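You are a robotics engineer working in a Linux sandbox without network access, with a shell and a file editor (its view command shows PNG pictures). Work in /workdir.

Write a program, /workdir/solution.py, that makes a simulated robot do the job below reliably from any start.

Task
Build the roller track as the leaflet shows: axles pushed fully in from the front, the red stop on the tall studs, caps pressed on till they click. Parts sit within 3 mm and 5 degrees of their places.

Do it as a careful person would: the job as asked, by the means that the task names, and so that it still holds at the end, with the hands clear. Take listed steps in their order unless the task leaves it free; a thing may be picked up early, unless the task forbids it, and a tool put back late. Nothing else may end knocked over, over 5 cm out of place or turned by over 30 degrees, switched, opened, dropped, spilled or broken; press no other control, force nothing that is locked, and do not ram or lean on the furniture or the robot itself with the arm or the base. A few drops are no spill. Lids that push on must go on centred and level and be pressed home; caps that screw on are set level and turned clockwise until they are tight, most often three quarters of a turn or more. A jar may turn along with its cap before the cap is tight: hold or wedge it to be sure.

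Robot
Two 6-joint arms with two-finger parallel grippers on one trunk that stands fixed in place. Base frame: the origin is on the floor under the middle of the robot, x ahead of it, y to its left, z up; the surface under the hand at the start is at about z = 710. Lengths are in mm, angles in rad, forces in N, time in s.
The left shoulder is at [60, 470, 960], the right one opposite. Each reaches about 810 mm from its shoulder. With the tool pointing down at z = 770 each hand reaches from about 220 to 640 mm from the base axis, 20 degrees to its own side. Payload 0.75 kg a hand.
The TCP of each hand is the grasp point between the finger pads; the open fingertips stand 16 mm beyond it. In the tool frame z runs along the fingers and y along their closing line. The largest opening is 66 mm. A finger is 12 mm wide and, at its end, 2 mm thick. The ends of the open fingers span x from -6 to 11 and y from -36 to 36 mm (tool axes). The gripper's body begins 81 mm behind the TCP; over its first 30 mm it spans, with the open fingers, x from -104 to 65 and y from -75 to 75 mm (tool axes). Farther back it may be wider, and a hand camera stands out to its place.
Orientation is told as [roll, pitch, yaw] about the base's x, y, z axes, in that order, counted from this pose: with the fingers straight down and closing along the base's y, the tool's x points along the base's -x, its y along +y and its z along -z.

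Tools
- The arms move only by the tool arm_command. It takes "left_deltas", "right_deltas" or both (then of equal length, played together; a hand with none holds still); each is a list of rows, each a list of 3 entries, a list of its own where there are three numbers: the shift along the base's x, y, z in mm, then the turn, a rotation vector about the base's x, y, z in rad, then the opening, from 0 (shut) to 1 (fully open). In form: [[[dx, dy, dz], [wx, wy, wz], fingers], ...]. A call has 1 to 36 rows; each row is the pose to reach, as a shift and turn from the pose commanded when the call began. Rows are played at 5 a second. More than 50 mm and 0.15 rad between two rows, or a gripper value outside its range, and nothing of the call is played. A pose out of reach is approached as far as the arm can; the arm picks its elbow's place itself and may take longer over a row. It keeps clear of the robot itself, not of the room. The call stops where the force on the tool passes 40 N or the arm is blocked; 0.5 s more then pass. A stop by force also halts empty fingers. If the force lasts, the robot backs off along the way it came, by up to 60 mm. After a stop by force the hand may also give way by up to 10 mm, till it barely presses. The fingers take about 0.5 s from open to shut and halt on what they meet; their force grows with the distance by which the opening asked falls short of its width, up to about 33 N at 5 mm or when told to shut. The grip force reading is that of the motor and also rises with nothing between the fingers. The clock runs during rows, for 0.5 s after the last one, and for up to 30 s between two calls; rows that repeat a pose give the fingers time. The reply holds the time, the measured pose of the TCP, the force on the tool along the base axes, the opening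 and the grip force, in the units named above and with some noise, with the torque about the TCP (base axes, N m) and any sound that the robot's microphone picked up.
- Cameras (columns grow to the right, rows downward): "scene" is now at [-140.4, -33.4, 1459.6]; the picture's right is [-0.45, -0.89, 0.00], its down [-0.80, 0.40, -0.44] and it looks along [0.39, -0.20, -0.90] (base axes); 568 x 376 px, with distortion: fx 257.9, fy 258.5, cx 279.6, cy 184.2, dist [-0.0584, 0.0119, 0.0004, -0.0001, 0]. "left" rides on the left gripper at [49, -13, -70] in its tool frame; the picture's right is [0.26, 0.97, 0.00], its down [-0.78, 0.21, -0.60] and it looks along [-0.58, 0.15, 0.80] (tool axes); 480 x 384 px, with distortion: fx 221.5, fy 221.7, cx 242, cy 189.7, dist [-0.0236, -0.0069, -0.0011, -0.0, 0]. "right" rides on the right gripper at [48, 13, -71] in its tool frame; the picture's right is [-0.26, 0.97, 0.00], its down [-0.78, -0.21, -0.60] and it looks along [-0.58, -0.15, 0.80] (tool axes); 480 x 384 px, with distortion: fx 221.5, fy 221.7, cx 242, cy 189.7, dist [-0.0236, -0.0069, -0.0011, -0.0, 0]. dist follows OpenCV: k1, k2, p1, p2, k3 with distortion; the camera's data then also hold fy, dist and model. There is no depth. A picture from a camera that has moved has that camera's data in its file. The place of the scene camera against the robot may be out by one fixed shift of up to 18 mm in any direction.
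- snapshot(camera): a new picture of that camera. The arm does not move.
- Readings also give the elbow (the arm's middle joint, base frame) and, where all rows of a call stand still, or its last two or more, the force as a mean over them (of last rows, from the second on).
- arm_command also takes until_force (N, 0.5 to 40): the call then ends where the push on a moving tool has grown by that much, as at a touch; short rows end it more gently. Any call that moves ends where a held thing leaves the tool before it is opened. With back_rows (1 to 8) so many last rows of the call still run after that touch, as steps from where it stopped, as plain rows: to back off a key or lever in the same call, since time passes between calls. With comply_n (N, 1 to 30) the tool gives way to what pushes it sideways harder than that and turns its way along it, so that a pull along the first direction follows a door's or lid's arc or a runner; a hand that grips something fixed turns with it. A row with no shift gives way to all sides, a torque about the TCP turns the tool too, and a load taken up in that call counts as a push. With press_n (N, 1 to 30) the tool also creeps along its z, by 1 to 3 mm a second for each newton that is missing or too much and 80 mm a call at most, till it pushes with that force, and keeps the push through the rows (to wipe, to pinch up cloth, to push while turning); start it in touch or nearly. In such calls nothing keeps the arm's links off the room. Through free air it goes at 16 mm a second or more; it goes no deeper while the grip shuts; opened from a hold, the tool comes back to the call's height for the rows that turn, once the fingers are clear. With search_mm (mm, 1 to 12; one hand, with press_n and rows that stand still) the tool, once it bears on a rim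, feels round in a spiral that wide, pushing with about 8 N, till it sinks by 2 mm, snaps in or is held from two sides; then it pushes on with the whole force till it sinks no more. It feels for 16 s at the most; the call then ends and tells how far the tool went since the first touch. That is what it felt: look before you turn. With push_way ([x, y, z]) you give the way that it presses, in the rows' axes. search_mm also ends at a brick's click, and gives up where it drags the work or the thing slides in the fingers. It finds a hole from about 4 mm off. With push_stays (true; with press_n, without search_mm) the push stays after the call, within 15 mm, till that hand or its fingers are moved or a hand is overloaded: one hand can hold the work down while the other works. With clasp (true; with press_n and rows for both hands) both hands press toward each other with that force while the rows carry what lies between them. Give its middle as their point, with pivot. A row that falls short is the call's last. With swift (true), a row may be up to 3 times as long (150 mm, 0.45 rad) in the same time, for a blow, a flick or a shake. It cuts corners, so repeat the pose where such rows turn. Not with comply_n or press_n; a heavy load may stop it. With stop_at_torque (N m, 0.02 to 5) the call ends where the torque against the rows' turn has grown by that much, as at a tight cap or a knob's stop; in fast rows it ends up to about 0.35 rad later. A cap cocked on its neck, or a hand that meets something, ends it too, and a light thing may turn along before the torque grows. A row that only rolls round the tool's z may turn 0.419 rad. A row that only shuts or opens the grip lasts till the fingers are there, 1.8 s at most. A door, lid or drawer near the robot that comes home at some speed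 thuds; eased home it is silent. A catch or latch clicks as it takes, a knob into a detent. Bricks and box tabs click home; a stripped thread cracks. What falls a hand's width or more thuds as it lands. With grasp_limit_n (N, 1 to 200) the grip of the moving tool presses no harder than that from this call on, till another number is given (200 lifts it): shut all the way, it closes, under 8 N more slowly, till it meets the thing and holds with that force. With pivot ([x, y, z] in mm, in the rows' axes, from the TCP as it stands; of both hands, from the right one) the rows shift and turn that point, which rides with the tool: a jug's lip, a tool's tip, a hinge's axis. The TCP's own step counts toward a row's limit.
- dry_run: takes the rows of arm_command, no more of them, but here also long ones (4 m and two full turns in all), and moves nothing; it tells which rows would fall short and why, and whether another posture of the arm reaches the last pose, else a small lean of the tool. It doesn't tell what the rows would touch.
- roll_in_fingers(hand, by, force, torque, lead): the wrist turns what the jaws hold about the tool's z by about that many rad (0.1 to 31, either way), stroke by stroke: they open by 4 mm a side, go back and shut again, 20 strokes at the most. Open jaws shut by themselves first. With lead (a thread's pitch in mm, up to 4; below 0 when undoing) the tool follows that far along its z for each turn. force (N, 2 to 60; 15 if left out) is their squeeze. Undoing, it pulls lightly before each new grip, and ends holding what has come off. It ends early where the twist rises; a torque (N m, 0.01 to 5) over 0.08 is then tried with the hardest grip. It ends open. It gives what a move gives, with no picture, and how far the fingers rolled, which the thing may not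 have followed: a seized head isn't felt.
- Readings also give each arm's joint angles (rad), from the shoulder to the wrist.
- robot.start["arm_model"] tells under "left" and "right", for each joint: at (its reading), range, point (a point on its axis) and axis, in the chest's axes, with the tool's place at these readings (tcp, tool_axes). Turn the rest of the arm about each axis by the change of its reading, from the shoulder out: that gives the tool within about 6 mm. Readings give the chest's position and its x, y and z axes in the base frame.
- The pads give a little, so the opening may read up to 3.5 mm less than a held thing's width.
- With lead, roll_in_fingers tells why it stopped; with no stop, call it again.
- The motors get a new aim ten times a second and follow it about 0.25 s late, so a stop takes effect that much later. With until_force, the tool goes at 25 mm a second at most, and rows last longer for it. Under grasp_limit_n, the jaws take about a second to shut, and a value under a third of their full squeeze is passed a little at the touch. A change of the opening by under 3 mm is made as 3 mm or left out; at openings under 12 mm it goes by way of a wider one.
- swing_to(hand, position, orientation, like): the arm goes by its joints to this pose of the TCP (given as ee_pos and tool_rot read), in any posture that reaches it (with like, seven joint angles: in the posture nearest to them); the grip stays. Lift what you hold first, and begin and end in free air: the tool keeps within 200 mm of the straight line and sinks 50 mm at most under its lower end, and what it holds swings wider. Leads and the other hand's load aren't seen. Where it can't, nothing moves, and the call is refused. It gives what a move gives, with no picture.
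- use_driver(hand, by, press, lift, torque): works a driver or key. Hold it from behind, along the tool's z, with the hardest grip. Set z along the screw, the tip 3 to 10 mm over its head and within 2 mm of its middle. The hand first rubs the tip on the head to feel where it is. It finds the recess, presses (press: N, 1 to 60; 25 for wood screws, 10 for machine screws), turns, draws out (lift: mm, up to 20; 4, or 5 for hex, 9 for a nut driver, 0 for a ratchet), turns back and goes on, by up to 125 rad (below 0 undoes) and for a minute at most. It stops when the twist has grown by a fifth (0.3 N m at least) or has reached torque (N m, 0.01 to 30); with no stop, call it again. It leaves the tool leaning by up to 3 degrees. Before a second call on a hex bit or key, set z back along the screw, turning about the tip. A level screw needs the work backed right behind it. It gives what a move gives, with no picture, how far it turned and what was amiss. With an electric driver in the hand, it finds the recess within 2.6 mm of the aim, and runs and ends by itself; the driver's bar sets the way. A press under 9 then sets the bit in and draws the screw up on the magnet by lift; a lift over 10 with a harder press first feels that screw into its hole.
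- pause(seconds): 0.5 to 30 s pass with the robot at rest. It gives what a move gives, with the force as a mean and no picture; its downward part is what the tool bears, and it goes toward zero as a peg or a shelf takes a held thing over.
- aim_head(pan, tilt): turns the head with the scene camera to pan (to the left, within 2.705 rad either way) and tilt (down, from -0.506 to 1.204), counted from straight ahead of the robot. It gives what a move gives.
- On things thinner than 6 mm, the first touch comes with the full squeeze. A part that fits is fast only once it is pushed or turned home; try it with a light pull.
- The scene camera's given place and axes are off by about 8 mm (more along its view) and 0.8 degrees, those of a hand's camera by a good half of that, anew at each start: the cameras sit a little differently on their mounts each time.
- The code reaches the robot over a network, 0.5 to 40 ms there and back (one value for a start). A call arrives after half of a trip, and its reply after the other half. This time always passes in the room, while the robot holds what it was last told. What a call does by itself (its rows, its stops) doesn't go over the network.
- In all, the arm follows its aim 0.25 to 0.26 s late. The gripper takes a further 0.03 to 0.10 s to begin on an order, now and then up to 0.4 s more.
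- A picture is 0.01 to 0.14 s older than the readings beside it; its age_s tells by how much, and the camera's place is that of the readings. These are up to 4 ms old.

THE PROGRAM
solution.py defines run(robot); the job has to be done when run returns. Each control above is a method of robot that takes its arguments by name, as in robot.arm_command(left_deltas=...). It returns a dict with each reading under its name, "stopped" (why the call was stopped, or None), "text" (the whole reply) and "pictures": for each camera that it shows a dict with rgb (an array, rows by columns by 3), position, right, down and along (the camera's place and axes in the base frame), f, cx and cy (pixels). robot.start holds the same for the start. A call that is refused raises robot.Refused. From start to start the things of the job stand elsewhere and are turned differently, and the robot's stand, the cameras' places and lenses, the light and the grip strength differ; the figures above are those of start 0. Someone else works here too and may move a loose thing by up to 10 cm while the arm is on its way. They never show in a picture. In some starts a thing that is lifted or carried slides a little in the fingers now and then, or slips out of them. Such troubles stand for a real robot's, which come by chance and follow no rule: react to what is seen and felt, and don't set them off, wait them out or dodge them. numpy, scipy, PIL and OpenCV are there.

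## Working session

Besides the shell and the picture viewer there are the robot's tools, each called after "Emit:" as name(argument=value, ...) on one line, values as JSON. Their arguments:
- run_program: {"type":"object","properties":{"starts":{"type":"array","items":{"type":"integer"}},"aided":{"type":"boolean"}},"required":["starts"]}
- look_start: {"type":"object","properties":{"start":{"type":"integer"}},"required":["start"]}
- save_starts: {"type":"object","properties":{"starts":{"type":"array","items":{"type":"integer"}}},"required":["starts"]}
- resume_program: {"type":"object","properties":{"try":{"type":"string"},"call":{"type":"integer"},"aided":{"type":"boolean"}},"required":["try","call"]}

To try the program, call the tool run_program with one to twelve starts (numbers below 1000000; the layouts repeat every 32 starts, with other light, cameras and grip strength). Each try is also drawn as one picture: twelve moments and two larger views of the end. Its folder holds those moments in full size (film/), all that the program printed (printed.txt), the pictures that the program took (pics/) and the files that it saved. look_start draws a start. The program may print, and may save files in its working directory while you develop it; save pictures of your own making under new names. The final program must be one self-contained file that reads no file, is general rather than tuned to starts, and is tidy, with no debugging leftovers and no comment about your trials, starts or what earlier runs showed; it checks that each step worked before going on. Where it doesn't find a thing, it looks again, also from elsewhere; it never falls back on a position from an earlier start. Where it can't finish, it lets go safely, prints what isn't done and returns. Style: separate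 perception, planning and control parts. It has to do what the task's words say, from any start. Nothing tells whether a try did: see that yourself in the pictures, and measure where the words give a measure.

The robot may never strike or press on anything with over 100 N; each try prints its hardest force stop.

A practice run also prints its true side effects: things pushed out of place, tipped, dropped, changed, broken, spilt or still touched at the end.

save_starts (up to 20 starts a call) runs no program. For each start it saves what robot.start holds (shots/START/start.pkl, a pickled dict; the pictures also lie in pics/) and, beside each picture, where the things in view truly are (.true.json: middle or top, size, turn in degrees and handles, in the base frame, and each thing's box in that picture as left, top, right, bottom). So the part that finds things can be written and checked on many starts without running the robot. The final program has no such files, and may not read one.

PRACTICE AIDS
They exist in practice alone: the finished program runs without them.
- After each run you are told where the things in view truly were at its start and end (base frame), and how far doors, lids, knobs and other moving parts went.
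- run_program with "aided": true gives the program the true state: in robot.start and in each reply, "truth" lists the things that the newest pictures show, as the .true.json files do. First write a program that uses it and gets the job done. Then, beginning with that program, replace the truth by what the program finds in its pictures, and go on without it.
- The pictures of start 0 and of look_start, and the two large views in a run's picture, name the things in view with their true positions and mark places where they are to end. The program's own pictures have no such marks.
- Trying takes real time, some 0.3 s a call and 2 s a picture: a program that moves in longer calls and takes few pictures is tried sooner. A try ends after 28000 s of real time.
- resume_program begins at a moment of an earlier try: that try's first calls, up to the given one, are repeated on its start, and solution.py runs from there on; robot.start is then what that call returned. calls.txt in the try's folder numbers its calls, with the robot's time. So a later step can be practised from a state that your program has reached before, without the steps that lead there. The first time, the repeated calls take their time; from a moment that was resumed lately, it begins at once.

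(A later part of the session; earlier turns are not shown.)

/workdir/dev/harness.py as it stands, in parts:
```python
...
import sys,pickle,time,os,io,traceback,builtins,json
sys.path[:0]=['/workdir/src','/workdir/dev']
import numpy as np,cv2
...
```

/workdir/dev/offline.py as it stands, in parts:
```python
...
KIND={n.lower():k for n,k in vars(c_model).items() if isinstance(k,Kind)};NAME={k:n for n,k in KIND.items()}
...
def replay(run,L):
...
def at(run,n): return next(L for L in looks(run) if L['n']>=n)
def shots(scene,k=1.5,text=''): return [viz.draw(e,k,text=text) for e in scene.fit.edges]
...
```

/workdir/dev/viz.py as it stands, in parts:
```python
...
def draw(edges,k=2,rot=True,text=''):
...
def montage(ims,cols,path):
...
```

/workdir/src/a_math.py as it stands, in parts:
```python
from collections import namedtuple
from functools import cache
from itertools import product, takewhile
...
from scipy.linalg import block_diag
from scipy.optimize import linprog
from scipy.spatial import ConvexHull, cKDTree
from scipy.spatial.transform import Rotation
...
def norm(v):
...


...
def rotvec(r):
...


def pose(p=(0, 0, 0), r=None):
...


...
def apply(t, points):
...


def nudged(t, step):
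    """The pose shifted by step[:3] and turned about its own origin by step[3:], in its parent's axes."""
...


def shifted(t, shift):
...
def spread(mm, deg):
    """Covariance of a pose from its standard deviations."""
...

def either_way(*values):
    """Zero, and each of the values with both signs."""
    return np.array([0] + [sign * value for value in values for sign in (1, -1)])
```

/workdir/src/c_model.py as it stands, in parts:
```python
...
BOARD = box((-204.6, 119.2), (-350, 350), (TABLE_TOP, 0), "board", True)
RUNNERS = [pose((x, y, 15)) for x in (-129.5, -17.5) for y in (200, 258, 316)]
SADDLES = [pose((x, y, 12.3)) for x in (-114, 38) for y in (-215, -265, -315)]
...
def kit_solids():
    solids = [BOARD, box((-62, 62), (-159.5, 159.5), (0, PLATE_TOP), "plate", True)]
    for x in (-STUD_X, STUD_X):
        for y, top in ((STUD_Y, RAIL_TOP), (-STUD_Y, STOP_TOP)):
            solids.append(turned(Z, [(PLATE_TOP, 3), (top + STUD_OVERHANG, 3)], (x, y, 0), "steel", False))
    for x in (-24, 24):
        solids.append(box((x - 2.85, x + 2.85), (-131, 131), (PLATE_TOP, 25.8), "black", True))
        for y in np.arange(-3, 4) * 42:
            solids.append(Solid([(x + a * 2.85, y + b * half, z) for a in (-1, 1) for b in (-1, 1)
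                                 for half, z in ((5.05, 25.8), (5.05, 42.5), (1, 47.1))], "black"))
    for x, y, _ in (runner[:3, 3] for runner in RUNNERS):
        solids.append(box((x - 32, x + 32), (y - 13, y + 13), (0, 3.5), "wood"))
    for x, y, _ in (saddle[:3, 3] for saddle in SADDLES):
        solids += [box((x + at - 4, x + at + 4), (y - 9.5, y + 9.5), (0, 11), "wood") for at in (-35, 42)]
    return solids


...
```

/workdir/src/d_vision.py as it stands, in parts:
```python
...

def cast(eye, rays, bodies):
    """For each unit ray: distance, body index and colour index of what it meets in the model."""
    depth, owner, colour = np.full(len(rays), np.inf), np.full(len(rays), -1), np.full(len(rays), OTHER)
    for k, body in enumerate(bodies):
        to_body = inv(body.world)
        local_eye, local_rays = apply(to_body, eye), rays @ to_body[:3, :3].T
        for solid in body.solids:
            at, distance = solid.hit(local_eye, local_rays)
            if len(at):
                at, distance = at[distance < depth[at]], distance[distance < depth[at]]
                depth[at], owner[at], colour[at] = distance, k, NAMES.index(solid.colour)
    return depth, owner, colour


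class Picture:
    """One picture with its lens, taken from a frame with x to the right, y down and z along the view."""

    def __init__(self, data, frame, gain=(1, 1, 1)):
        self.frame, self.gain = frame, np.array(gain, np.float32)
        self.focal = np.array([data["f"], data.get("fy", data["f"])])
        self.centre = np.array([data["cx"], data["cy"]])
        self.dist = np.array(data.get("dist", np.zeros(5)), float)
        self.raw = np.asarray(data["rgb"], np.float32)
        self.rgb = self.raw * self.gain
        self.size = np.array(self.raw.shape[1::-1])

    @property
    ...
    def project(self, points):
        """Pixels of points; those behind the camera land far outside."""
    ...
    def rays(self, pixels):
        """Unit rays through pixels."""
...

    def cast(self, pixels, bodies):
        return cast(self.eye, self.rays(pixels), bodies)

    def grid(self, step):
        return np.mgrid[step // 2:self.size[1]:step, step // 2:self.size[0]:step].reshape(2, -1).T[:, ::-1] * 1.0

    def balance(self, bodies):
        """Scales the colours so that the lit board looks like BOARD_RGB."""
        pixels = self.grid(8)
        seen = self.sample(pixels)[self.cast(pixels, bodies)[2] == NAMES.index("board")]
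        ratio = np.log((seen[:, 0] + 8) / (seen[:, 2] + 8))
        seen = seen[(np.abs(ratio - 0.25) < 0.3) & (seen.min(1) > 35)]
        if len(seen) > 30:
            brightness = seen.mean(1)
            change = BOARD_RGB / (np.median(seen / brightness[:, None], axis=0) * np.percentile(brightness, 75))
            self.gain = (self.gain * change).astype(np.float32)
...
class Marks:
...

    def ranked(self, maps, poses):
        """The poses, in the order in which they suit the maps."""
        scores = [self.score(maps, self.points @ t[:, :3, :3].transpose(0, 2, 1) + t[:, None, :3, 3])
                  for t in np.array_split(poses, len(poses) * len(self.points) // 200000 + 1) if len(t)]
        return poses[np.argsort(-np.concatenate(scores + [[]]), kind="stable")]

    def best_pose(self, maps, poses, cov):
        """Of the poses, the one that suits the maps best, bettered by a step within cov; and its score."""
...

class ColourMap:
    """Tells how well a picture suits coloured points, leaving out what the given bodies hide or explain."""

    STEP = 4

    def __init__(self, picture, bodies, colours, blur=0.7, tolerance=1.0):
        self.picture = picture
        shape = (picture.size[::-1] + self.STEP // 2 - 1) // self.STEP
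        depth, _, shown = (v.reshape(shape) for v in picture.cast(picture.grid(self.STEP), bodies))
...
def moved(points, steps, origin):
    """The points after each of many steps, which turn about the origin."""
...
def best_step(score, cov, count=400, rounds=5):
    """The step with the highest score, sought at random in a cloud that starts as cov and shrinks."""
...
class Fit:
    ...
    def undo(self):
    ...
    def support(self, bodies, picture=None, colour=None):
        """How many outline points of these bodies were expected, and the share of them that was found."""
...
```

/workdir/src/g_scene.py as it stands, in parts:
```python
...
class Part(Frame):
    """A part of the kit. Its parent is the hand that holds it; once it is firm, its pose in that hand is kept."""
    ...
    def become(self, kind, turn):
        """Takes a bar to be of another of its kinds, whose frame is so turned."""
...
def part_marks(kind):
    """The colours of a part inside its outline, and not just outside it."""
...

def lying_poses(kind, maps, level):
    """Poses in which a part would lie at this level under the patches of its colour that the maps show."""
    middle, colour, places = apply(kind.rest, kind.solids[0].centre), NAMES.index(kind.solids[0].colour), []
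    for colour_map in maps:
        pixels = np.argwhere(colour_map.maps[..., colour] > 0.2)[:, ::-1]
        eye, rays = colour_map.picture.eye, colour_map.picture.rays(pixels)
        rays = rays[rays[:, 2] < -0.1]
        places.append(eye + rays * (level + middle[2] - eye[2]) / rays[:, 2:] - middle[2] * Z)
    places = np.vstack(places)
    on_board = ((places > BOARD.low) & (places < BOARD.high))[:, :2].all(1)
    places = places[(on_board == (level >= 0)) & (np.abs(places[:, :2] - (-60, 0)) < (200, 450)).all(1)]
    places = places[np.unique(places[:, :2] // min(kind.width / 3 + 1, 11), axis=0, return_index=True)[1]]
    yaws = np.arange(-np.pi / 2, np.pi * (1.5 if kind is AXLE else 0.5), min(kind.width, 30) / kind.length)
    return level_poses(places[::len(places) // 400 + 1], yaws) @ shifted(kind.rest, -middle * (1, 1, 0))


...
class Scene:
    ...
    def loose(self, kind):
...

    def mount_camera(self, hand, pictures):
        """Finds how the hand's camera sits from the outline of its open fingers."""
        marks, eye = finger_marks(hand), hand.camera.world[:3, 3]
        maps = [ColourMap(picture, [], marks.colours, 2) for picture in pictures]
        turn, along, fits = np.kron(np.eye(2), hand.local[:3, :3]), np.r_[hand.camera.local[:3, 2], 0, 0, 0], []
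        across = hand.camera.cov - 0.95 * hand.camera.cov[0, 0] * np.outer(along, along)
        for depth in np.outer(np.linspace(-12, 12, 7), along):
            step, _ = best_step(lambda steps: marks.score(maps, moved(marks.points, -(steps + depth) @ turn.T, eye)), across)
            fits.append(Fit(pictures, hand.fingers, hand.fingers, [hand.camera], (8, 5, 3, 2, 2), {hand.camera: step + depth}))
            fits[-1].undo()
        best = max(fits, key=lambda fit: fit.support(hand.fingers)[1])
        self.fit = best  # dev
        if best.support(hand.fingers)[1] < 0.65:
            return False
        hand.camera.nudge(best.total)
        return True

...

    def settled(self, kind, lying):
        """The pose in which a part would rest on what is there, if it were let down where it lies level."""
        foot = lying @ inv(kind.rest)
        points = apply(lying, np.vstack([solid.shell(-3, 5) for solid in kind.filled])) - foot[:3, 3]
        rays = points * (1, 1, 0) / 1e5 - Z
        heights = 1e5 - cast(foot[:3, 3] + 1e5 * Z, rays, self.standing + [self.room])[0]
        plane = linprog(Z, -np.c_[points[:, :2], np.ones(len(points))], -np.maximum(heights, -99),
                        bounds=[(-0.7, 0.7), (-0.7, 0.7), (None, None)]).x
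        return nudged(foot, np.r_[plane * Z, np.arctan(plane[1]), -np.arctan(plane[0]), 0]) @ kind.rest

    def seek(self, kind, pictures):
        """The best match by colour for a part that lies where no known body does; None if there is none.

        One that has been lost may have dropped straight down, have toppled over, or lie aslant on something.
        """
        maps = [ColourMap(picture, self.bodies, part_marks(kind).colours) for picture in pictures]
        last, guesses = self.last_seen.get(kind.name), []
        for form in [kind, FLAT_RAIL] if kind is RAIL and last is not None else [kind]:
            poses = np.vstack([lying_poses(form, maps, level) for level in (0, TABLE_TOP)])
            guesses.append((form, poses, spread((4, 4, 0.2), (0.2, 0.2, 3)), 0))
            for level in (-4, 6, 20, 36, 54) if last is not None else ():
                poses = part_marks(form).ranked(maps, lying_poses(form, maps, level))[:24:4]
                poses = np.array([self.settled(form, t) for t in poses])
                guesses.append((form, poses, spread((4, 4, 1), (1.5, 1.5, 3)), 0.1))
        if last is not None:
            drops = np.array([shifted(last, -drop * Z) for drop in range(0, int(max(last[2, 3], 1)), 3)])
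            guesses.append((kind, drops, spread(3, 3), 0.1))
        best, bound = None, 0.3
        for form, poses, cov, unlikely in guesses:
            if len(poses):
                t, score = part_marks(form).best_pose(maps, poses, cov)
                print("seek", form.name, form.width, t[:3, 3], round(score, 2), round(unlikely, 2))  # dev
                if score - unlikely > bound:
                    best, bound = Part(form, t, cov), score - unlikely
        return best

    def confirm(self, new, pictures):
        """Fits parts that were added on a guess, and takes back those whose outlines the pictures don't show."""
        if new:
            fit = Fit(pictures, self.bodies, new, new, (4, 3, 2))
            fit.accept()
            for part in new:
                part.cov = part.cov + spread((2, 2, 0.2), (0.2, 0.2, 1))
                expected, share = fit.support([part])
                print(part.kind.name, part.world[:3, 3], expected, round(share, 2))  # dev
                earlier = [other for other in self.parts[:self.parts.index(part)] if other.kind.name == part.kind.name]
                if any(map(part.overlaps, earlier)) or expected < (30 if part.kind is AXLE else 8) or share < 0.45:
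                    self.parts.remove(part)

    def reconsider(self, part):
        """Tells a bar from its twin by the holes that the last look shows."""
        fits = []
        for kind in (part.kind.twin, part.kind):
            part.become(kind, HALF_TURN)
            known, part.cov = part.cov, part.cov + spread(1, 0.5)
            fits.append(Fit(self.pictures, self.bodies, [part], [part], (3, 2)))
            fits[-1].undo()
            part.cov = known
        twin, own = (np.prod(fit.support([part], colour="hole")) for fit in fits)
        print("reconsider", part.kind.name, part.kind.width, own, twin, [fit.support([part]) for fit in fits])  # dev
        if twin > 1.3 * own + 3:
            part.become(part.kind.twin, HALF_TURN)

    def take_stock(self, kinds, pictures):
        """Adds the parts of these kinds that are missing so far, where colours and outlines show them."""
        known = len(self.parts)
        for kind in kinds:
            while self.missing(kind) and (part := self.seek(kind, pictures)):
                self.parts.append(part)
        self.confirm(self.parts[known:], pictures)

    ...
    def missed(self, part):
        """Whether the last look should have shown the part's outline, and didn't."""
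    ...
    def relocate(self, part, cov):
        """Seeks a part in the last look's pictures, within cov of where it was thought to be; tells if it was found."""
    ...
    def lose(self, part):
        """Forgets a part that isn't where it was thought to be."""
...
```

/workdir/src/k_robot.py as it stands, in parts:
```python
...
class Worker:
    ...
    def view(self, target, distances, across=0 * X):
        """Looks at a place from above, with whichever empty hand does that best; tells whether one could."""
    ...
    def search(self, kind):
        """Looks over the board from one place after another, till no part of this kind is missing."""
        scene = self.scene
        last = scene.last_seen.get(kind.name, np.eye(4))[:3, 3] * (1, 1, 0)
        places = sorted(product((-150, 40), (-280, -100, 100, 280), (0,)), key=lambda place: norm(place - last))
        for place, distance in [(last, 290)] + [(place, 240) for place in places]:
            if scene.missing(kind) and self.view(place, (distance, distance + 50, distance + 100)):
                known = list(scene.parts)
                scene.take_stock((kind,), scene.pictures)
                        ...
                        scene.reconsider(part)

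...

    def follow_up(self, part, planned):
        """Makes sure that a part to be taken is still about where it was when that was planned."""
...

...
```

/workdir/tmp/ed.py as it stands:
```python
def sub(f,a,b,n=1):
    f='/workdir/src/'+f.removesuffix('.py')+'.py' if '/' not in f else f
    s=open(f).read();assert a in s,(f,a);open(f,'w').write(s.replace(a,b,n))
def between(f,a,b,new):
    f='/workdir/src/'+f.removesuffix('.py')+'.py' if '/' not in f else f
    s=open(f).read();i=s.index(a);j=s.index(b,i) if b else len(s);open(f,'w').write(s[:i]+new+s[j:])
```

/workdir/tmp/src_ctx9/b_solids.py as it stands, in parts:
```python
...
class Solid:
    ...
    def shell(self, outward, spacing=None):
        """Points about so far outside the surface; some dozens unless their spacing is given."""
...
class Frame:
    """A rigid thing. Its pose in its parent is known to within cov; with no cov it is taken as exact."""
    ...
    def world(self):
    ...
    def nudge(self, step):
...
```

View /workdir/tmp/m.png

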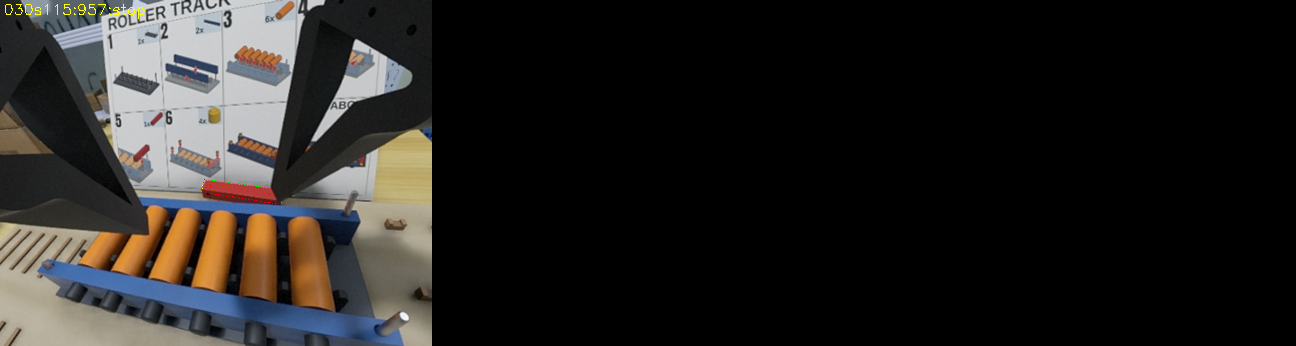

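```bash
cd /workdir && cat > tmp/t5.py <<'E'
import sys;sys.path[:0]=['/workdir/dev']
from bench import *
run='030_start115';ims=[]
for n in (957,959,962):
    s=replay(run,at(run,n))
    for p in s.loose(STOP): s.lose(p)
    for kind,t in ((TIPPED_STOP,pose((111.8,-28.5,10),rot(Z*-7.2*DEG))),(STOP,pose((112.4,-29.9,13.5),rot(np.array([-4.8,-40,-7.4])*DEG)))):
        p=Part(kind,t,spread(3,3));s.parts.append(p)
        f=Fit(s.pictures,s.bodies,[p],[p],(4,3,2));print(n,NAME[kind],p.world[:3,3],rotvec(p.world[:3,:3])/DEG,f.support([p]))
        im=viz.draw(f.edges[0],3,rot=False);c=(s.pictures[0].project(p.world[None,:3,3])[0]*3).astype(int)
        ims.append(cv2.getRectSubPix(im,(400,330),tuple(map(float,c))));s.parts.remove(p)
viz.montage(ims[::2]+ims[1::2],3,'/workdir/tmp/m2.png')
E
python3 tmp/t5.py | grep -v register
```

```text
957 tipped_stop [112.5 -29.    9.2] [-0.9  0.1 -8.2] (39, np.float64(1.0))
957 stop [114.5 -28.9  12.4] [ -5.6 -39.7  -8.3] (40, np.float64(0.8))
959 tipped_stop [112.5 -28.3   8.6] [ 0.1  0.6 -7.5] (82, np.float64(0.926829268292683))
959 stop [112.2 -30.4  13.6] [ -3.7 -40.8  -7.3] (161, np.float64(0.6770186335403726))
962 tipped_stop [112.9 -26.8   9.3] [ 0.  -2.5 -7.2] (103, np.float64(0.9029126213592233))
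962 stop [113.8 -29.3  13.4] [ -4.6 -43.5  -7.4] (162, np.float64(0.46296296296296297))
```

View /workdir/tmp/m2.png

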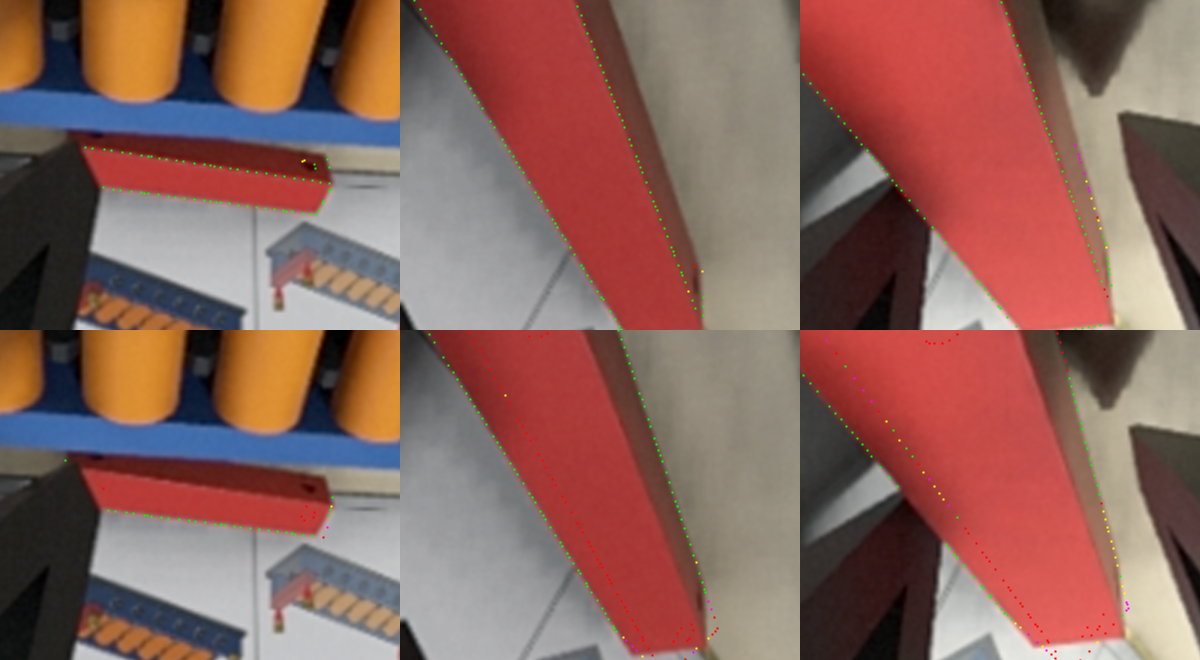

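```bash
cd /workdir && cat > tmp/e5.py <<'E'
from ed import *
between('g_scene','        best, bound = None, 0.3\n','    def confirm(','''        found = []
        for form, poses, cov, unlikely in guesses:
            t, score = part_marks(form).best_pose(maps, poses, cov) if len(poses) else (None, 0)
            if score - unlikely > 0.3:
                part = Part(form, t, cov)
                fit = Fit(pictures, self.bodies + [part], [part], [part], (4, 3, 2))
                fit.undo()
                found.append((fit.support([part])[1] + 0.4 * score - unlikely, part))
                print("seek", form.name, form.width, t[:3, 3], round(score, 2), "%d/%.2f" % fit.support([part]), unlikely)  # dev
        return max(found, key=lambda entry: entry[0], default=(0, None))[1]

''')
sub('g_scene','def lying_poses(kind, maps, level):','def lying_poses(kind, maps, level, count=400):')
sub('g_scene','places[::len(places) // 400 + 1]','places[::len(places) // count + 1]')
sub('g_scene','lying_poses(form, maps, level))[:24:4]','lying_poses(form, maps, level, 100))[:12:2]')
E
PYTHONPATH=$PYTHONPATH:tmp python3 tmp/e5.py && grep -n "seek\|STOPPED" runs/020_start14/log.txt | tail -8 | cut -c1-100; grep -n "seek\|STOPPED" runs/024_start38/log.txt | tail -3 | cut -c1-100;  grep -n "seek\|STOPPED" runs/024_start78/log.txt | tail -6 | cut -c1-100; grep -n "seek\|STOPPED" runs/022_start14/log.txt | tail -3 | cut -c1-100; python3 tmp/t4.py 030s115:957:stop 030s115:959:stop 030s115:962:stop 030s99:57:rail 030s99:62:rail 030s99:64:rail 2>&1 | grep -v "register\|^stop\|^rail\|recons" | sed 's/np.float64//g' | cut -c1-170
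```

```text
119:  58   99.0 seek rail [-92.6 150.1  21.1] 0.16
135:  70  114.5 STOPPED arm_command stopped in row 12 (right hand): the held thing left the tool; th
140:  74  120.3 seek rail [-89.1 -20.4  20.5] 0.84
141:  74  120.3 seek rail [-104.9  -36.    20.8] 0.43
146:  76  123.6 seek rail [ 24.5 132.7  20.8] 0.37
150:  78  127.3 seek rail [20.8 12.1 20.5] 0.19
153:  80  131.8 seek rail [-117.3  -14.7   21.2] 0.46
166:  86  141.0 seek rail [-116.2   -7.4   21.3] 0.45
1046: 867  940.6 seek stop [104.3  -6.3   9.7] 1.09
1129: 937 1039.5 seek cap [-176.4   49.8   11.2] 0.35
1134: 940 1046.8 seek cap [-169.9   47.    15.7] 1.48
1479:1098 1427.7 seek axle [  23.8 -157.5    6.3] 0.68
1483:1100 1430.8 seek axle [  -2.8 -156.3    5.1] 0.62
1487:1102 1436.2 seek axle [-260.6    2.   -16.1] 0.54
1491:1104 1439.2 seek axle [-58.1 112.5  11.5] 0.62
1495:1106 1443.2 seek axle [-225.9 -136.9   -5.8] 0.79
1499:1108 1447.2 seek axle [-57.9 104.6  10.4] 0.61
25:   8   11.8 seek cap [ 79.5 225.    9.3] 1.16
37:  10   18.1 seek cap [ 77.5 273.7   8.9] 0.38
272: 214  172.5 STOPPED arm_command stopped in row 1 (right hand): the held thing left the tool; the
== 030s115:957:stop
  -> tipped_stop [109.5 -30.4  10.8] [ -0.3  -0.1 172.3] [2.  2.  0.3]
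1.3s
== 030s115:959:stop
  -> tipped_stop [110.6 -30.1  12.4] [ -3.5   4.1 171.6] [2.  2.  0.3]
1.3s
== 030s115:962:stop
  -> tipped_stop [111.8 -28.5  10.7] [ -0.4   0.2 172.8] [2.  2.  0.2]
1.3s
== 030s99:57:rail
  -> flat_rail [-134.3    6.4    7.3] [ 1.1 -9.6  0. ] [2.  2.3 0.9]
  -> flat_rail [-191.1    1.5    7.8] [  -0.6   -2.1 -180. ] [2.  2.  0.3]
22.5s
== 030s99:62:rail
  -> flat_rail [-190.6   -0.2    6.2] [  0.1  -0.1 179.9] [2.  2.  0.3]
  -> flat_rail [-134.7   -0.1    7. ] [ -0.9  -0.2 179.7] [2.  2.  0.3]
23.1s
== 030s99:64:rail
  -> flat_rail [-191.     0.6    6.5] [ -0.3   0.5 179.9] [2.  2.2 0.3]
  -> flat_rail [-134.6    0.4    6.6] [  0.4   0.3 179.6] [2.  2.2 0.3]
23.6s
```

```bash
cd /workdir && python3 -m cProfile -s tottime tmp/t4.py 030s99:62:rail 2>&1 | grep -A8 "Ordered by" | cut -c1-140; python3 tmp/t4.py 020s14:74:rail 020s14:76:rail 020s14:78:rail 020s14:80:rail 020s14:86:rail 024s38:867:stop 2>&1 | grep -v "register" | sed 's/np.float64//g' | cut -c1-150
```

```text
   Ordered by: internal time

   ncalls  tottime  percall  cumtime  percall filename:lineno(function)
      691   16.783    0.024   16.783    0.024 {method 'argsort' of 'numpy.ndarray' objects}
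      140    3.539    0.025   21.966    0.157 b_solids.py:54(skin)
    121/2    2.307    0.019    2.354    1.177 _highs_wrapper.py:306(check_option)
    23918    1.232    0.000    1.232    0.000 {method 'reduce' of 'numpy.ufunc' objects}
      599    0.825    0.001   17.474    0.029 _arraysetops_impl.py:348(_unique1d)
      245    0.753    0.003    3.328    0.014 d_vision.py:163(votes)
== 020s14:74:rail
rail [-104.   -17.9    7. ] 110 0.63
rail [19.4  7.9 20.2] 86 0.78
reconsider rail 42.0 0.0 14.0 [(66, (1.0)), (108, (0.6666666666666666))]
  -> flat_rail [-104.   -17.9    7. ] [  2.    1.1 179.6] [2.  2.3 0.5]
reconsider rail 14 9.0 5.0 [(65, (0.9230769230769231)), (85, (0.7764705882352941))]
  -> rail [19.4  7.9 20.2] [ 0.5 -0.3  0.3] [2.  2.  0.3]
20.6s
== 020s14:76:rail
rail [  0.6 132.2  43.8] 196 0.54
reconsider rail 42.0 12.0 3.0 [(183, (0.5245901639344263)), (197, (0.5380710659898477))]
  -> flat_rail [  0.6 132.2  43.8] [  7.9 -21.1   3.5] [2.1 2.1 0.8]
22.7s
== 020s14:78:rail
10.2s
== 020s14:80:rail
rail [-104.2  -35.4    7.8] 219 0.81
reconsider rail 42.0 0.0 0.0 [(222, (0.8018018018018018)), (216, (0.7962962962962963))]
  -> flat_rail [-104.2  -35.4    7.8] [-0.1 -1.  -0.4] [2.  2.7 0.6]
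18.9s
== 020s14:86:rail
rail [-103.6    1.4    6.8] 155 0.83
rail [-35.2 -27.1  75.5] 117 0.61
reconsider rail 42.0 0.0 0.0 [(167, (0.7724550898203593)), (156, (0.8269230769230769))]
  -> flat_rail [-103.6    1.4    6.8] [-0.2  0.1 -0.4] [2.  2.3 0.3]
reconsider rail 42.0 1.0 10.0 [(108, (0.7037037037037037)), (114, (0.6052631578947368))]
  -> flat_rail [-35.2 -27.1  75.5] [-52.6  17.8 164.4] [2.2 4.4 1. ]
19.6s
== 024s38:867:stop
stop [102.7  -6.   10.2] 71 0.99
reconsider stop 20 11.0 0.0 [(53, (0.8113207547169812)), (58, (0.9827586206896551))]
  -> stop [102.7  -6.   10.2] [ 0.2 -0.5 -0.2] [2.  2.  0.3]
1.1s
```

View /workdir/tmp/m.png

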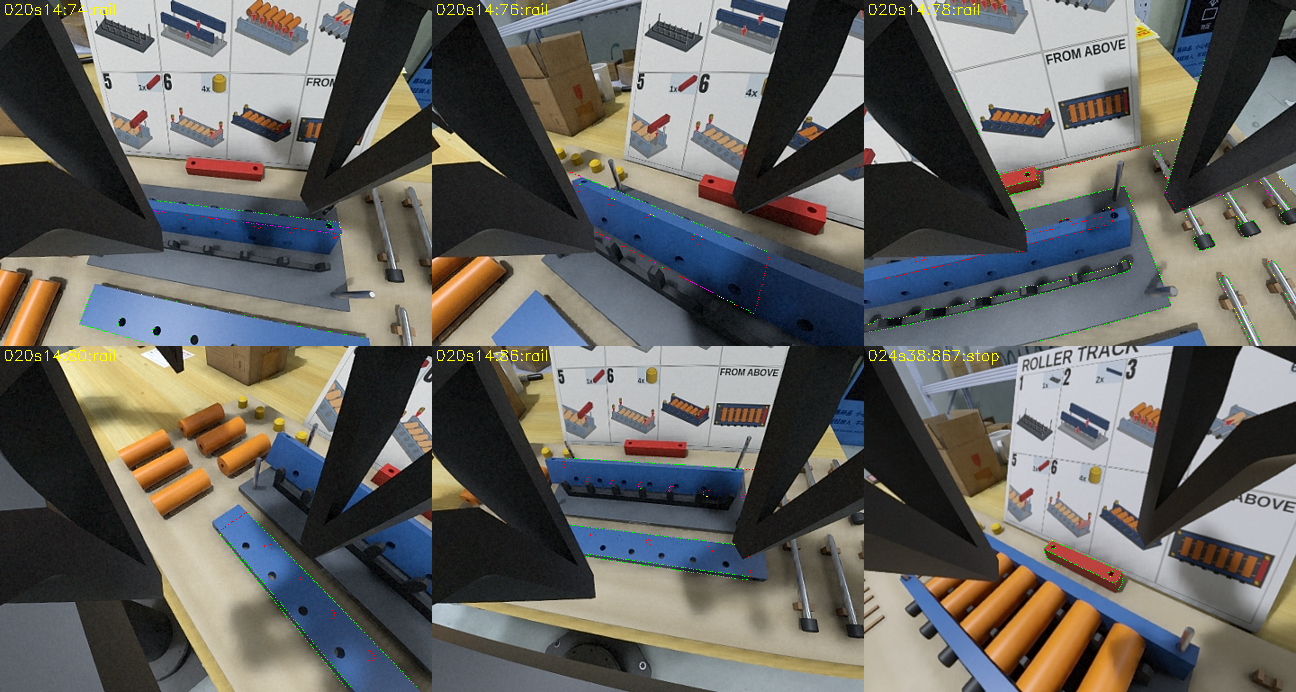

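```bash
cd /workdir && cat > tmp/e6.py <<'E'
from ed import *
sub('d_vision','''        self.size = np.array(self.raw.shape[1::-1])
''','''        self.size, self.frozen = np.array(self.raw.shape[1::-1]), {}

    def kept(self, bodies):
        """A copy that stays fit for use after the camera and these bodies have moved on."""
        picture = copy(self)
        picture.frame = Frame(self.frame.world)
        picture.frozen = {body: Frame(body.world, solids=body.solids) for body in bodies}
        return picture
''')
sub('d_vision','return cast(self.eye, self.rays(pixels), bodies)','return cast(self.eye, self.rays(pixels), [self.frozen.get(body, body) for body in bodies])')
sub('a_math','from functools','from copy import copy\nfrom functools')
sub('g_scene','''        points = apply(lying, np.vstack([solid.shell(-3, 5) for solid in kind.filled])) - foot[:3, 3]
''','''        points = apply(lying, kind.skin) - foot[:3, 3]
        points *= 1 - 3 / np.maximum(np.linalg.norm(points[:, :2], axis=1, keepdims=True), 3)
''')
sub('g_scene','''            poses = np.vstack([lying_poses(form, maps, level) for level in (0, TABLE_TOP)])
            guesses.append((form, poses, spread((4, 4, 0.2), (0.2, 0.2, 3)), 0))
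''','''            for levels in [(0, TABLE_TOP), (PLATE_TOP,)][:1 + (last is not None)]:
                poses = np.vstack([lying_poses(form, maps, level) for level in levels])
                guesses.append((form, poses, spread((4, 4, 0.2), (0.2, 0.2, 3)), 0))
''')
sub('g_scene','''    on_board = ((places > BOARD.low) & (places < BOARD.high))[:, :2].all(1)
    places = places[(on_board == (level >= 0)) & (np.abs(places[:, :2] - (-60, 0)) < (200, 450)).all(1)]
''','''    floor = PLATE if level == PLATE_TOP else BOARD
    over = ((places > floor.low) & (places < floor.high))[:, :2].all(1)
    places = places[(over == (level >= 0)) & (np.abs(places[:, :2] - (-60, 0)) < (200, 450)).all(1)]
''')
sub('c_model','''RUNNERS = ''','''PLATE = box((-62, 62), (-159.5, 159.5), (0, PLATE_TOP), "plate", True)
RUNNERS = ''')
sub('c_model','solids = [BOARD, box((-62, 62), (-159.5, 159.5), (0, PLATE_TOP), "plate", True)]','solids = [BOARD, PLATE]')
sub('g_scene','fit.support([part])[1] + 0.4 * score - unlikely','fit.support([part])[1] + 0.4 * score / len(maps) - unlikely')
between('g_scene','    def reconsider(self, part):','    def take_stock(','''    def reconsider(self, part, pictures):
        """Tells a bar from its twin, and where its ends are, by its outline and above all by its holes."""
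        options, cov = [], part.cov
        for kind in (part.kind.twin, part.kind):
            part.become(kind, HALF_TURN)
            for shift in np.arange(-1, 1.01, 1 / 7 if kind.proper is RAIL else 1 / 2) * kind.length / 7:
                step, part.cov = np.r_[shift * part.local[:3, 1], 0, 0, 0], cov + spread((2, 2, 1), 0.7)
                part.nudge(step)
                fit = Fit(pictures, self.bodies, [part], [part], (3, 2))
                (expected, share), holes = fit.support([part]), np.prod(fit.support([part], colour="hole"))
                options.append((expected * (share - 0.7) + 2 * holes + 3 * (kind is kind.proper), kind, part.local, holes, shift))
                fit.undo()
                part.nudge(-step)
        print("reconsider", [(round(o[0]), o[1].width, round(o[3]), round(o[4])) for o in sorted(options, key=lambda o: -o[0])[:5]])  # dev
        _, kind, part.local, *_ = max(options, key=lambda option: option[0])
        part.become(kind, np.eye(4))

''')
sub('g_scene','''        if new:
            fit = Fit(pictures''','''        for part in new:
            if part.kind.twin and part.kind.name in self.last_seen:
                self.reconsider(part, pictures)
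        if new:
            fit = Fit(pictures''')
sub('g_scene','''    def mount_camera(''','''    def album(self):
        """The last look's pictures, to be used along with later ones."""
        return [picture.kept([body for hand in self.hands for body in hand.bodies]) for picture in self.pictures]

    def mount_camera(''')
between('k_robot','''                known = list(scene.parts)''','    def follow_up(','''                pictures = scene.album()
                if kind.name in scene.last_seen and (guess := scene.seek(kind, pictures)):
                    for across in guess.world[:3, :2].T:
                        pictures += scene.album() if self.view(guess.world[:3, 3], (200, 250, 300), across) else []
                scene.take_stock((kind,), pictures)

    def verify(self, part):
        """Takes a close look at a part, and forgets it if it isn't to be found there."""
        part.cov, part.built = part.cov + spread(2, 2), False
        if self.view(part.world[:3, 3], (170, 210, 260, 320)) and part in self.scene.parts and self.scene.missed(part):
            if not self.scene.relocate(part, spread(6, 8)):
                self.scene.lose(part)

''')
E
PYTHONPATH=$PYTHONPATH:tmp python3 tmp/e6.py && cat > tmp/t4.py <<'E'
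import sys;sys.path[:0]=['/workdir/dev']
from bench import *
import g_scene
ims=[]
for a in sys.argv[1:]:
    run,ns,kn=a.split(':');run=run.replace('s','_start');kind=KIND[kn];pics=[]
    g_scene.print=lambda *a:None
    for n in ns.split(','): s=replay(run,at(run,int(n)));pics+=s.album()
    old=[p for p in s.parts if p.kind.proper is kind and not p.built and not p.parent]
    s.last_seen[kind.name]=pose((0,0,100))
    for p in old: s.lose(p)
    print('==',a);t0=time.process_time();known=list(s.parts)
    g_scene.print=lambda *a:(a[0]!='seek' or os.environ.get('V')) and print(*a)
    s.take_stock((kind,),pics)
    for p in s.parts:
        if p not in known: print('  ->',NAME[p.kind],p.world[:3,3],rotvec(p.world[:3,:3])/DEG,np.sqrt(np.diag(p.cov))[:3])
    print('%.1fs'%(time.process_time()-t0))
    s.fit=Fit(pics,s.bodies,[p for p in s.parts if p not in known] or s.standing,s.hands,(2,));ims+=shots(s,0.9,a)
viz.montage(ims,3,'/workdir/tmp/m.png')
E
python3 tmp/t4.py 020s14:74,76,78:rail 020s14:78,80,86:rail 030s115:957,959:stop 030s99:57,64:rail 2>&1 | sed 's/np.float64//g' | cut -c1-170
```

```text
== 020s14:74,76,78:rail
reconsider [(58, (42.0), 17, 0), (22, (42.0), 17, -44), (21, (42.0), 17, -38), (9, (42.0), 10, 38), (5, (42.0), 9, 44)]
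reconsider [(4, (14.000000000000004), 6, 13), (3, (14.000000000000004), 5, -13), (2, (14.000000000000004), 8, 6), (1, (14.000000000000004), 0, -44), (0, (14.0000000000000
rail [-103.6  -18.8    7.2] 155 0.95
rail [15.5 12.7 27.7] 317 0.71
  -> flat_rail [-103.6  -18.8    7.2] [  3.3   0.6 179.8] [2.  2.  0.3]
  -> upturned_rail [15.5 12.7 27.7] [  8.3   2.1 178.8] [2.  2.  0.4]
15.3s
== 020s14:78,80,86:rail
reconsider [(242, (42.0), 61, 0), (232, (42.0), 59, -6), (187, (42.0), 53, 38), (177, (42.0), 54, -44), (146, (42.0), 38, 44)]
reconsider [(12, (42.0), 12, -38), (11, (42.0), 4, 44), (6, (42.0), 8, -44), (5, (42.0), 7, 19), (4, (42.0), 10, 6)]
rail [-103.8  -19.3    7. ] 432 0.98
rail [39.6  4.   7.8] 154 0.64
  -> flat_rail [-103.8  -19.3    7. ] [ -0.   -0.7 179.9] [2.  2.  0.3]
  -> flat_rail [39.6  4.   7.8] [ 1.1 -0.1  0.6] [2.  2.1 0.5]
15.8s
== 030s115:957,959:stop
reconsider [(56, (22.0), 14, 0), (18, 20, 0, 0), (8, (22.0), 5, 8), (-2, 20, 1, -8), (-3, (22.0), 0, 17)]
stop [112.3 -28.7   9.1] 145 0.92
  -> tipped_stop [112.3 -28.7   9.1] [  0.7   0.3 172.4] [2.  2.  0.3]
1.3s
== 030s99:57,64:rail
reconsider [(295, (42.0), 73, -6), (282, (42.0), 68, 0), (193, (42.0), 63, -44), (164, (42.0), 55, 38), (155, (42.0), 53, 44)]
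reconsider [(172, (42.0), 67, -6), (134, (42.0), 58, -44), (111, (42.0), 58, 32), (90, (42.0), 56, 38), (14, (42.0), 20, 0)]
rail [-191.    -0.3    6.6] 504 0.99
rail [-134.4   -0.4    6.5] 326 0.82
  -> flat_rail [-191.    -0.3    6.6] [   0.2   -0.1 -180. ] [2.  2.  0.2]
  -> flat_rail [-134.4   -0.4    6.5] [ -0.4  -0.  179.8] [2.  2.  0.2]
9.9s
```

```bash
cd /workdir && V=1 python3 tmp/t4.py 020s14:74,76,78,80,86:rail 2>&1 | sed 's/np.float64//g' | cut -c1-170 | tail -22; grep -o "blue side rail middle [^;]*" runs/020_start14/*.txt | tail -2
```

```text
seek rail 42.0 [-103.2  -20.     8.6] 2.73 590/0.80 0.1
seek rail 42.0 [-103.7  -19.4    9.3] 2.69 597/0.80 0.1
seek rail 14 [-94.9 -20.1  13.6] 2.01 421/0.40 0.1
seek rail 14 [23.8 32.3 20.6] 1.15 415/0.30 0
seek rail 14 [17.4 17.7 32.7] 1.24 799/0.14 0
seek rail 14 [ 9.7 -5.8 59.6] 1.29 760/0.27 0.1
seek rail 14 [10.8 22.9 57.8] 1.53 722/0.28 0.1
seek rail 14 [ 3.   4.7 40.7] 1.44 830/0.35 0.1
seek rail 42.0 [42.4 48.4  6.5] 0.62 337/0.61 0
seek rail 42.0 [12.8 -3.  19.9] 0.87 606/0.09 0
seek rail 42.0 [ 1.8 -3.7 41.9] 1.65 736/0.39 0.1
seek rail 42.0 [ 1.6 10.  45.4] 1.26 719/0.58 0.1
seek rail 42.0 [-6.  27.8 52. ] 1.07 742/0.33 0.1
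seek rail 42.0 [ 1.6  6.  47. ] 1.18 812/0.44 0.1
seek rail 14 [-92.2 -19.   -5. ] 0.42 16/0.56 0.1
reconsider [(308, (42.0), 79, 0), (190, (42.0), 63, 38), (177, (42.0), 71, -44), (177, (42.0), 61, 44), (132, (42.0), 54, -38)]
reconsider [(36, (42.0), 7, 44), (24, (42.0), 7, 38), (24, (42.0), 3, 32), (16, (42.0), 5, -6), (15, (42.0), 11, -44)]
rail [-103.6  -19.1    6.6] 568 0.97
rail [40.8  3.1  5.8] 135 0.69
  -> flat_rail [-103.6  -19.1    6.6] [  1.2  -0.1 179.7] [2.  2.  0.2]
  -> flat_rail [40.8  3.1  5.8] [  -1.9    0.6 -179.7] [2.1 2.2 0.7]
23.7s
```

View /workdir/tmp/m.png

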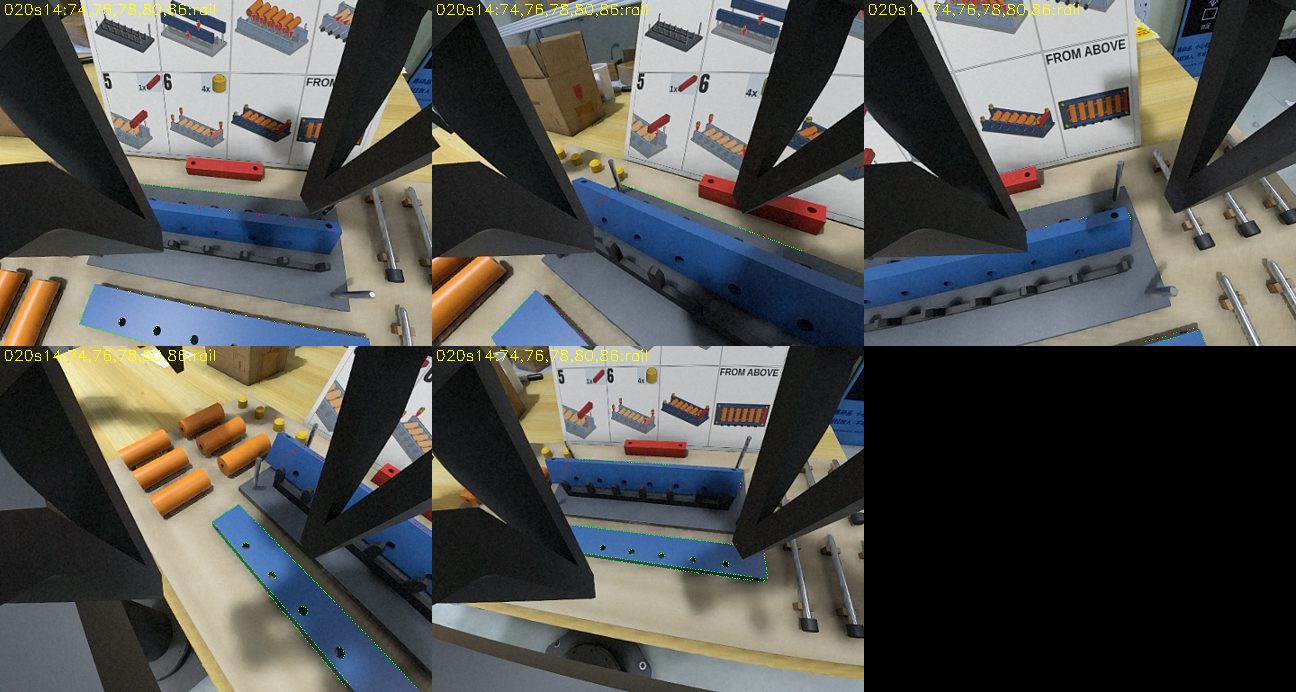

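```bash
cd /workdir && cat > tmp/e7.py <<'E'
from ed import *
between('g_scene','    def settled(self, kind, lying):','    def seek(','')
sub('a_math','from scipy.optimize import linprog\n','')
between('d_vision','def cast(eye, rays, bodies):','class Picture:','')
between('d_vision','    def cast(self, pixels, bodies):','    def grid(','''    def cast(self, pixels, bodies):
        """For each pixel: distance, body index and colour index of what the model shows there."""
        rays, eye = self.rays(pixels), self.eye
        depth, owner, colour = np.full(len(rays), np.inf), np.full(len(rays), -1), np.full(len(rays), OTHER)
        for k, body in enumerate(self.frozen.get(body, body) for body in bodies):
            to_body = inv(body.world)
            local_eye, local_rays = apply(to_body, eye), rays @ to_body[:3, :3].T
            for solid in body.solids:
                at, distance = solid.hit(local_eye, local_rays)
                if len(at):
                    at, distance = at[distance < depth[at]], distance[distance < depth[at]]
                    depth[at], owner[at], colour[at] = distance, k, NAMES.index(solid.colour)
        return depth, owner, colour

''')
between('d_vision','    def ranked(self, maps, poses):','class ColourMap:','''    def best_pose(self, maps, poses, cov, rounds=5):
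        """Of the poses, the one that suits the maps best, bettered by a step within cov in its axes; and its score."""
        scores = [self.score(maps, self.points @ t[:, :3, :3].transpose(0, 2, 1) + t[:, None, :3, 3])
                  for t in np.array_split(poses, len(poses) * len(self.points) // 200000 + 1)]
        t = poses[np.concatenate(scores).argmax()]
        step, best = best_step(lambda steps: self.score(maps, moved(apply(t, self.points), steps, t[:3, 3])),
                               in_axes(t, cov), rounds=rounds)
        return nudged(t, step), best


''')
sub('a_math','''def either_way(''','''def in_axes(t, cov):
    """A covariance that is given in the axes of a pose, in those of its parent."""
    turn = np.kron(np.eye(2), t[:3, :3])
    return turn @ cov @ turn.T


def either_way(''')
between('g_scene','''        last, guesses = self.last_seen.get(kind.name), []''','    def confirm(','''        last, level = self.last_seen.get(kind.name), spread((4, 4, 0.2), (0.2, 0.2, 3))
        aslant = spread((6, 12, 8), (5, 25, 3)) if kind.twin else spread(6, 10)
        guesses, found = [], []
        for form in [kind, FLAT_RAIL] if kind is RAIL and last is not None else [kind]:
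            guesses.append((form, np.vstack([lying_poses(form, maps, z) for z in (0, TABLE_TOP)]), level, 1))
            if last is not None:
                guesses.append((form, lying_poses(form, maps, PLATE_TOP), level, 1))
                guesses += [(form, lying_poses(form, maps, z, 100), aslant, 0.8) for z in (-4, 8, 26, 50)]
        if last is not None:
            drops = np.array([shifted(last, -drop * Z) for drop in range(0, int(max(last[2, 3], 1)), 3)])
            guesses.append((kind, drops, spread(3, 3), 0.9))
        for form, poses, cov, odds in guesses:
            t, score = part_marks(form).best_pose(maps, poses, cov, 5 if odds == 1 else 9) if len(poses) else (None, 0)
            if score * odds > 0.3:
                part = Part(form, t, in_axes(t, cov))
                fit = Fit(pictures, self.bodies + [part], [part], [part], (4, 3, 2) if odds == 1 else (6, 4, 3, 2))
                found.append((odds * score * (fit.support([part])[1] + 0.1), part))
                print("seek", form.name, form.width, part.world[:3, 3], rotvec(part.world[:3, :3]) / DEG, round(score, 2), "%d/%.2f" % fit.support([part]), odds)  # dev
                if odds == 1:
                    fit.undo()
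        return max(found, key=lambda entry: entry[0], default=(0, None))[1]

''')
E
PYTHONPATH=$PYTHONPATH:tmp python3 tmp/e7.py && V=1 python3 tmp/t4.py 020s14:74,76,78,80,86:rail 2>&1 | sed 's/np.float64//g' | cut -c1-170 | tail -19;python3 tmp/t4.py 020s14:74,76,78:rail 020s14:78,80,86:rail 030s115:957,959:stop 030s99:57,64:rail 2>&1 | sed 's/np.float64//g' | grep -v recons | cut -c1-170
```

```text
seek rail 14 [-94.1 -25.4   9.6] [ -3.4 -10.8  -1.5] 2.04 386/0.46 0.9
seek rail 14 [22.  27.4 21. ] [ 0.3 -0.1 -1.3] 1.15 422/0.30 1
seek rail 14 [16.  14.5 32.7] [-1.   0.   0.2] 1.24 804/0.14 1
seek rail 14 [28.  20.3 29.3] [ -0.  -32.6  -0. ] 1.74 691/0.33 0.8
seek rail 14 [ 5.1 12.4 37.2] [-0.  67.6 -0.2] 2.12 761/0.49 0.8
seek rail 14 [-21.7  -0.7  61.9] [-3.4 29.2 -5.7] 1.01 950/0.19 0.8
seek rail 42.0 [40.4 49.4  6.4] [0.4 0.4 0.2] 0.62 337/0.60 1
seek rail 42.0 [12.7  0.5 19.7] [-1.9 -0.6  0.3] 0.87 606/0.09 1
seek rail 42.0 [33.5 70.2 31.7] [ 0.  41.9  0. ] 1.48 486/0.24 0.8
seek rail 42.0 [ 5.6 39.5 36.7] [ -0.4 -23.2  -0.2] 1.83 731/0.47 0.8
seek rail 42.0 [ 4.8 14.8 38. ] [ -0.9 -25.3  -0.4] 2.14 747/0.49 0.8
seek rail 14 [-92.  -19.2  -6.8] [ 0.   7.3 -0.3] 0.45 241/0.88 0.9
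reconsider [(330, (14.000000000000004), 77, 0), (218, (14.000000000000004), 66, 38), (215, (14.000000000000004), 65, 44), (180, (14.000000000000004), 67, -44), (143, (14.
reconsider [(-80, (42.0), 40, 6), (-90, (42.0), 29, -38), (-93, (42.0), 31, 0), (-96, (42.0), 28, -32), (-103, (42.0), 30, 13)]
rail [-103.8  -19.1    6.9] 629 0.98
rail [ 5.3  9.5 37.2] 777 0.48
  -> upturned_rail [-103.8  -19.1    6.9] [129.1  -0.3 125.2] [2.  2.  0.2]
  -> flat_rail [ 5.3  9.5 37.2] [-38.9   1.3 175.3] [2.  2.  0.2]
24.3s
== 020s14:74,76,78:rail
rail [-103.6  -18.8    7.2] 153 0.95
rail [ 8.1 13.7 34.1] 606 0.95
  -> flat_rail [-103.6  -18.8    7.2] [  3.6   0.6 179.8] [2.  2.  0.3]
  -> upturned_rail [ 8.1 13.7 34.1] [ 34.5   0.1 176.6] [2.  2.  0.2]
14.3s
== 020s14:78,80,86:rail
rail [-103.8  -19.3    7. ] 432 0.98
rail [ 4.5 12.5 37.4] 408 0.58
  -> flat_rail [-103.8  -19.3    7. ] [ -0.   -0.7 179.9] [2.  2.  0.3]
  -> upturned_rail [ 4.5 12.5 37.4] [ 82.2   0.2 159.6] [2.  2.  0.2]
15.4s
== 030s115:957,959:stop
stop [112.3 -28.7   9.1] 145 0.92
  -> tipped_stop [112.3 -28.7   9.1] [  0.7   0.3 172.4] [2.  2.  0.3]
1.3s
== 030s99:57,64:rail
rail [-191.    -0.3    6.6] 504 0.99
rail [-134.4   -0.4    6.5] 325 0.82
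  -> flat_rail [-191.    -0.3    6.6] [   0.2   -0.1 -180. ] [2.  2.  0.2]
  -> flat_rail [-134.4   -0.4    6.5] [ -0.4  -0.  179.8] [2.  2.  0.2]
9.6s
```

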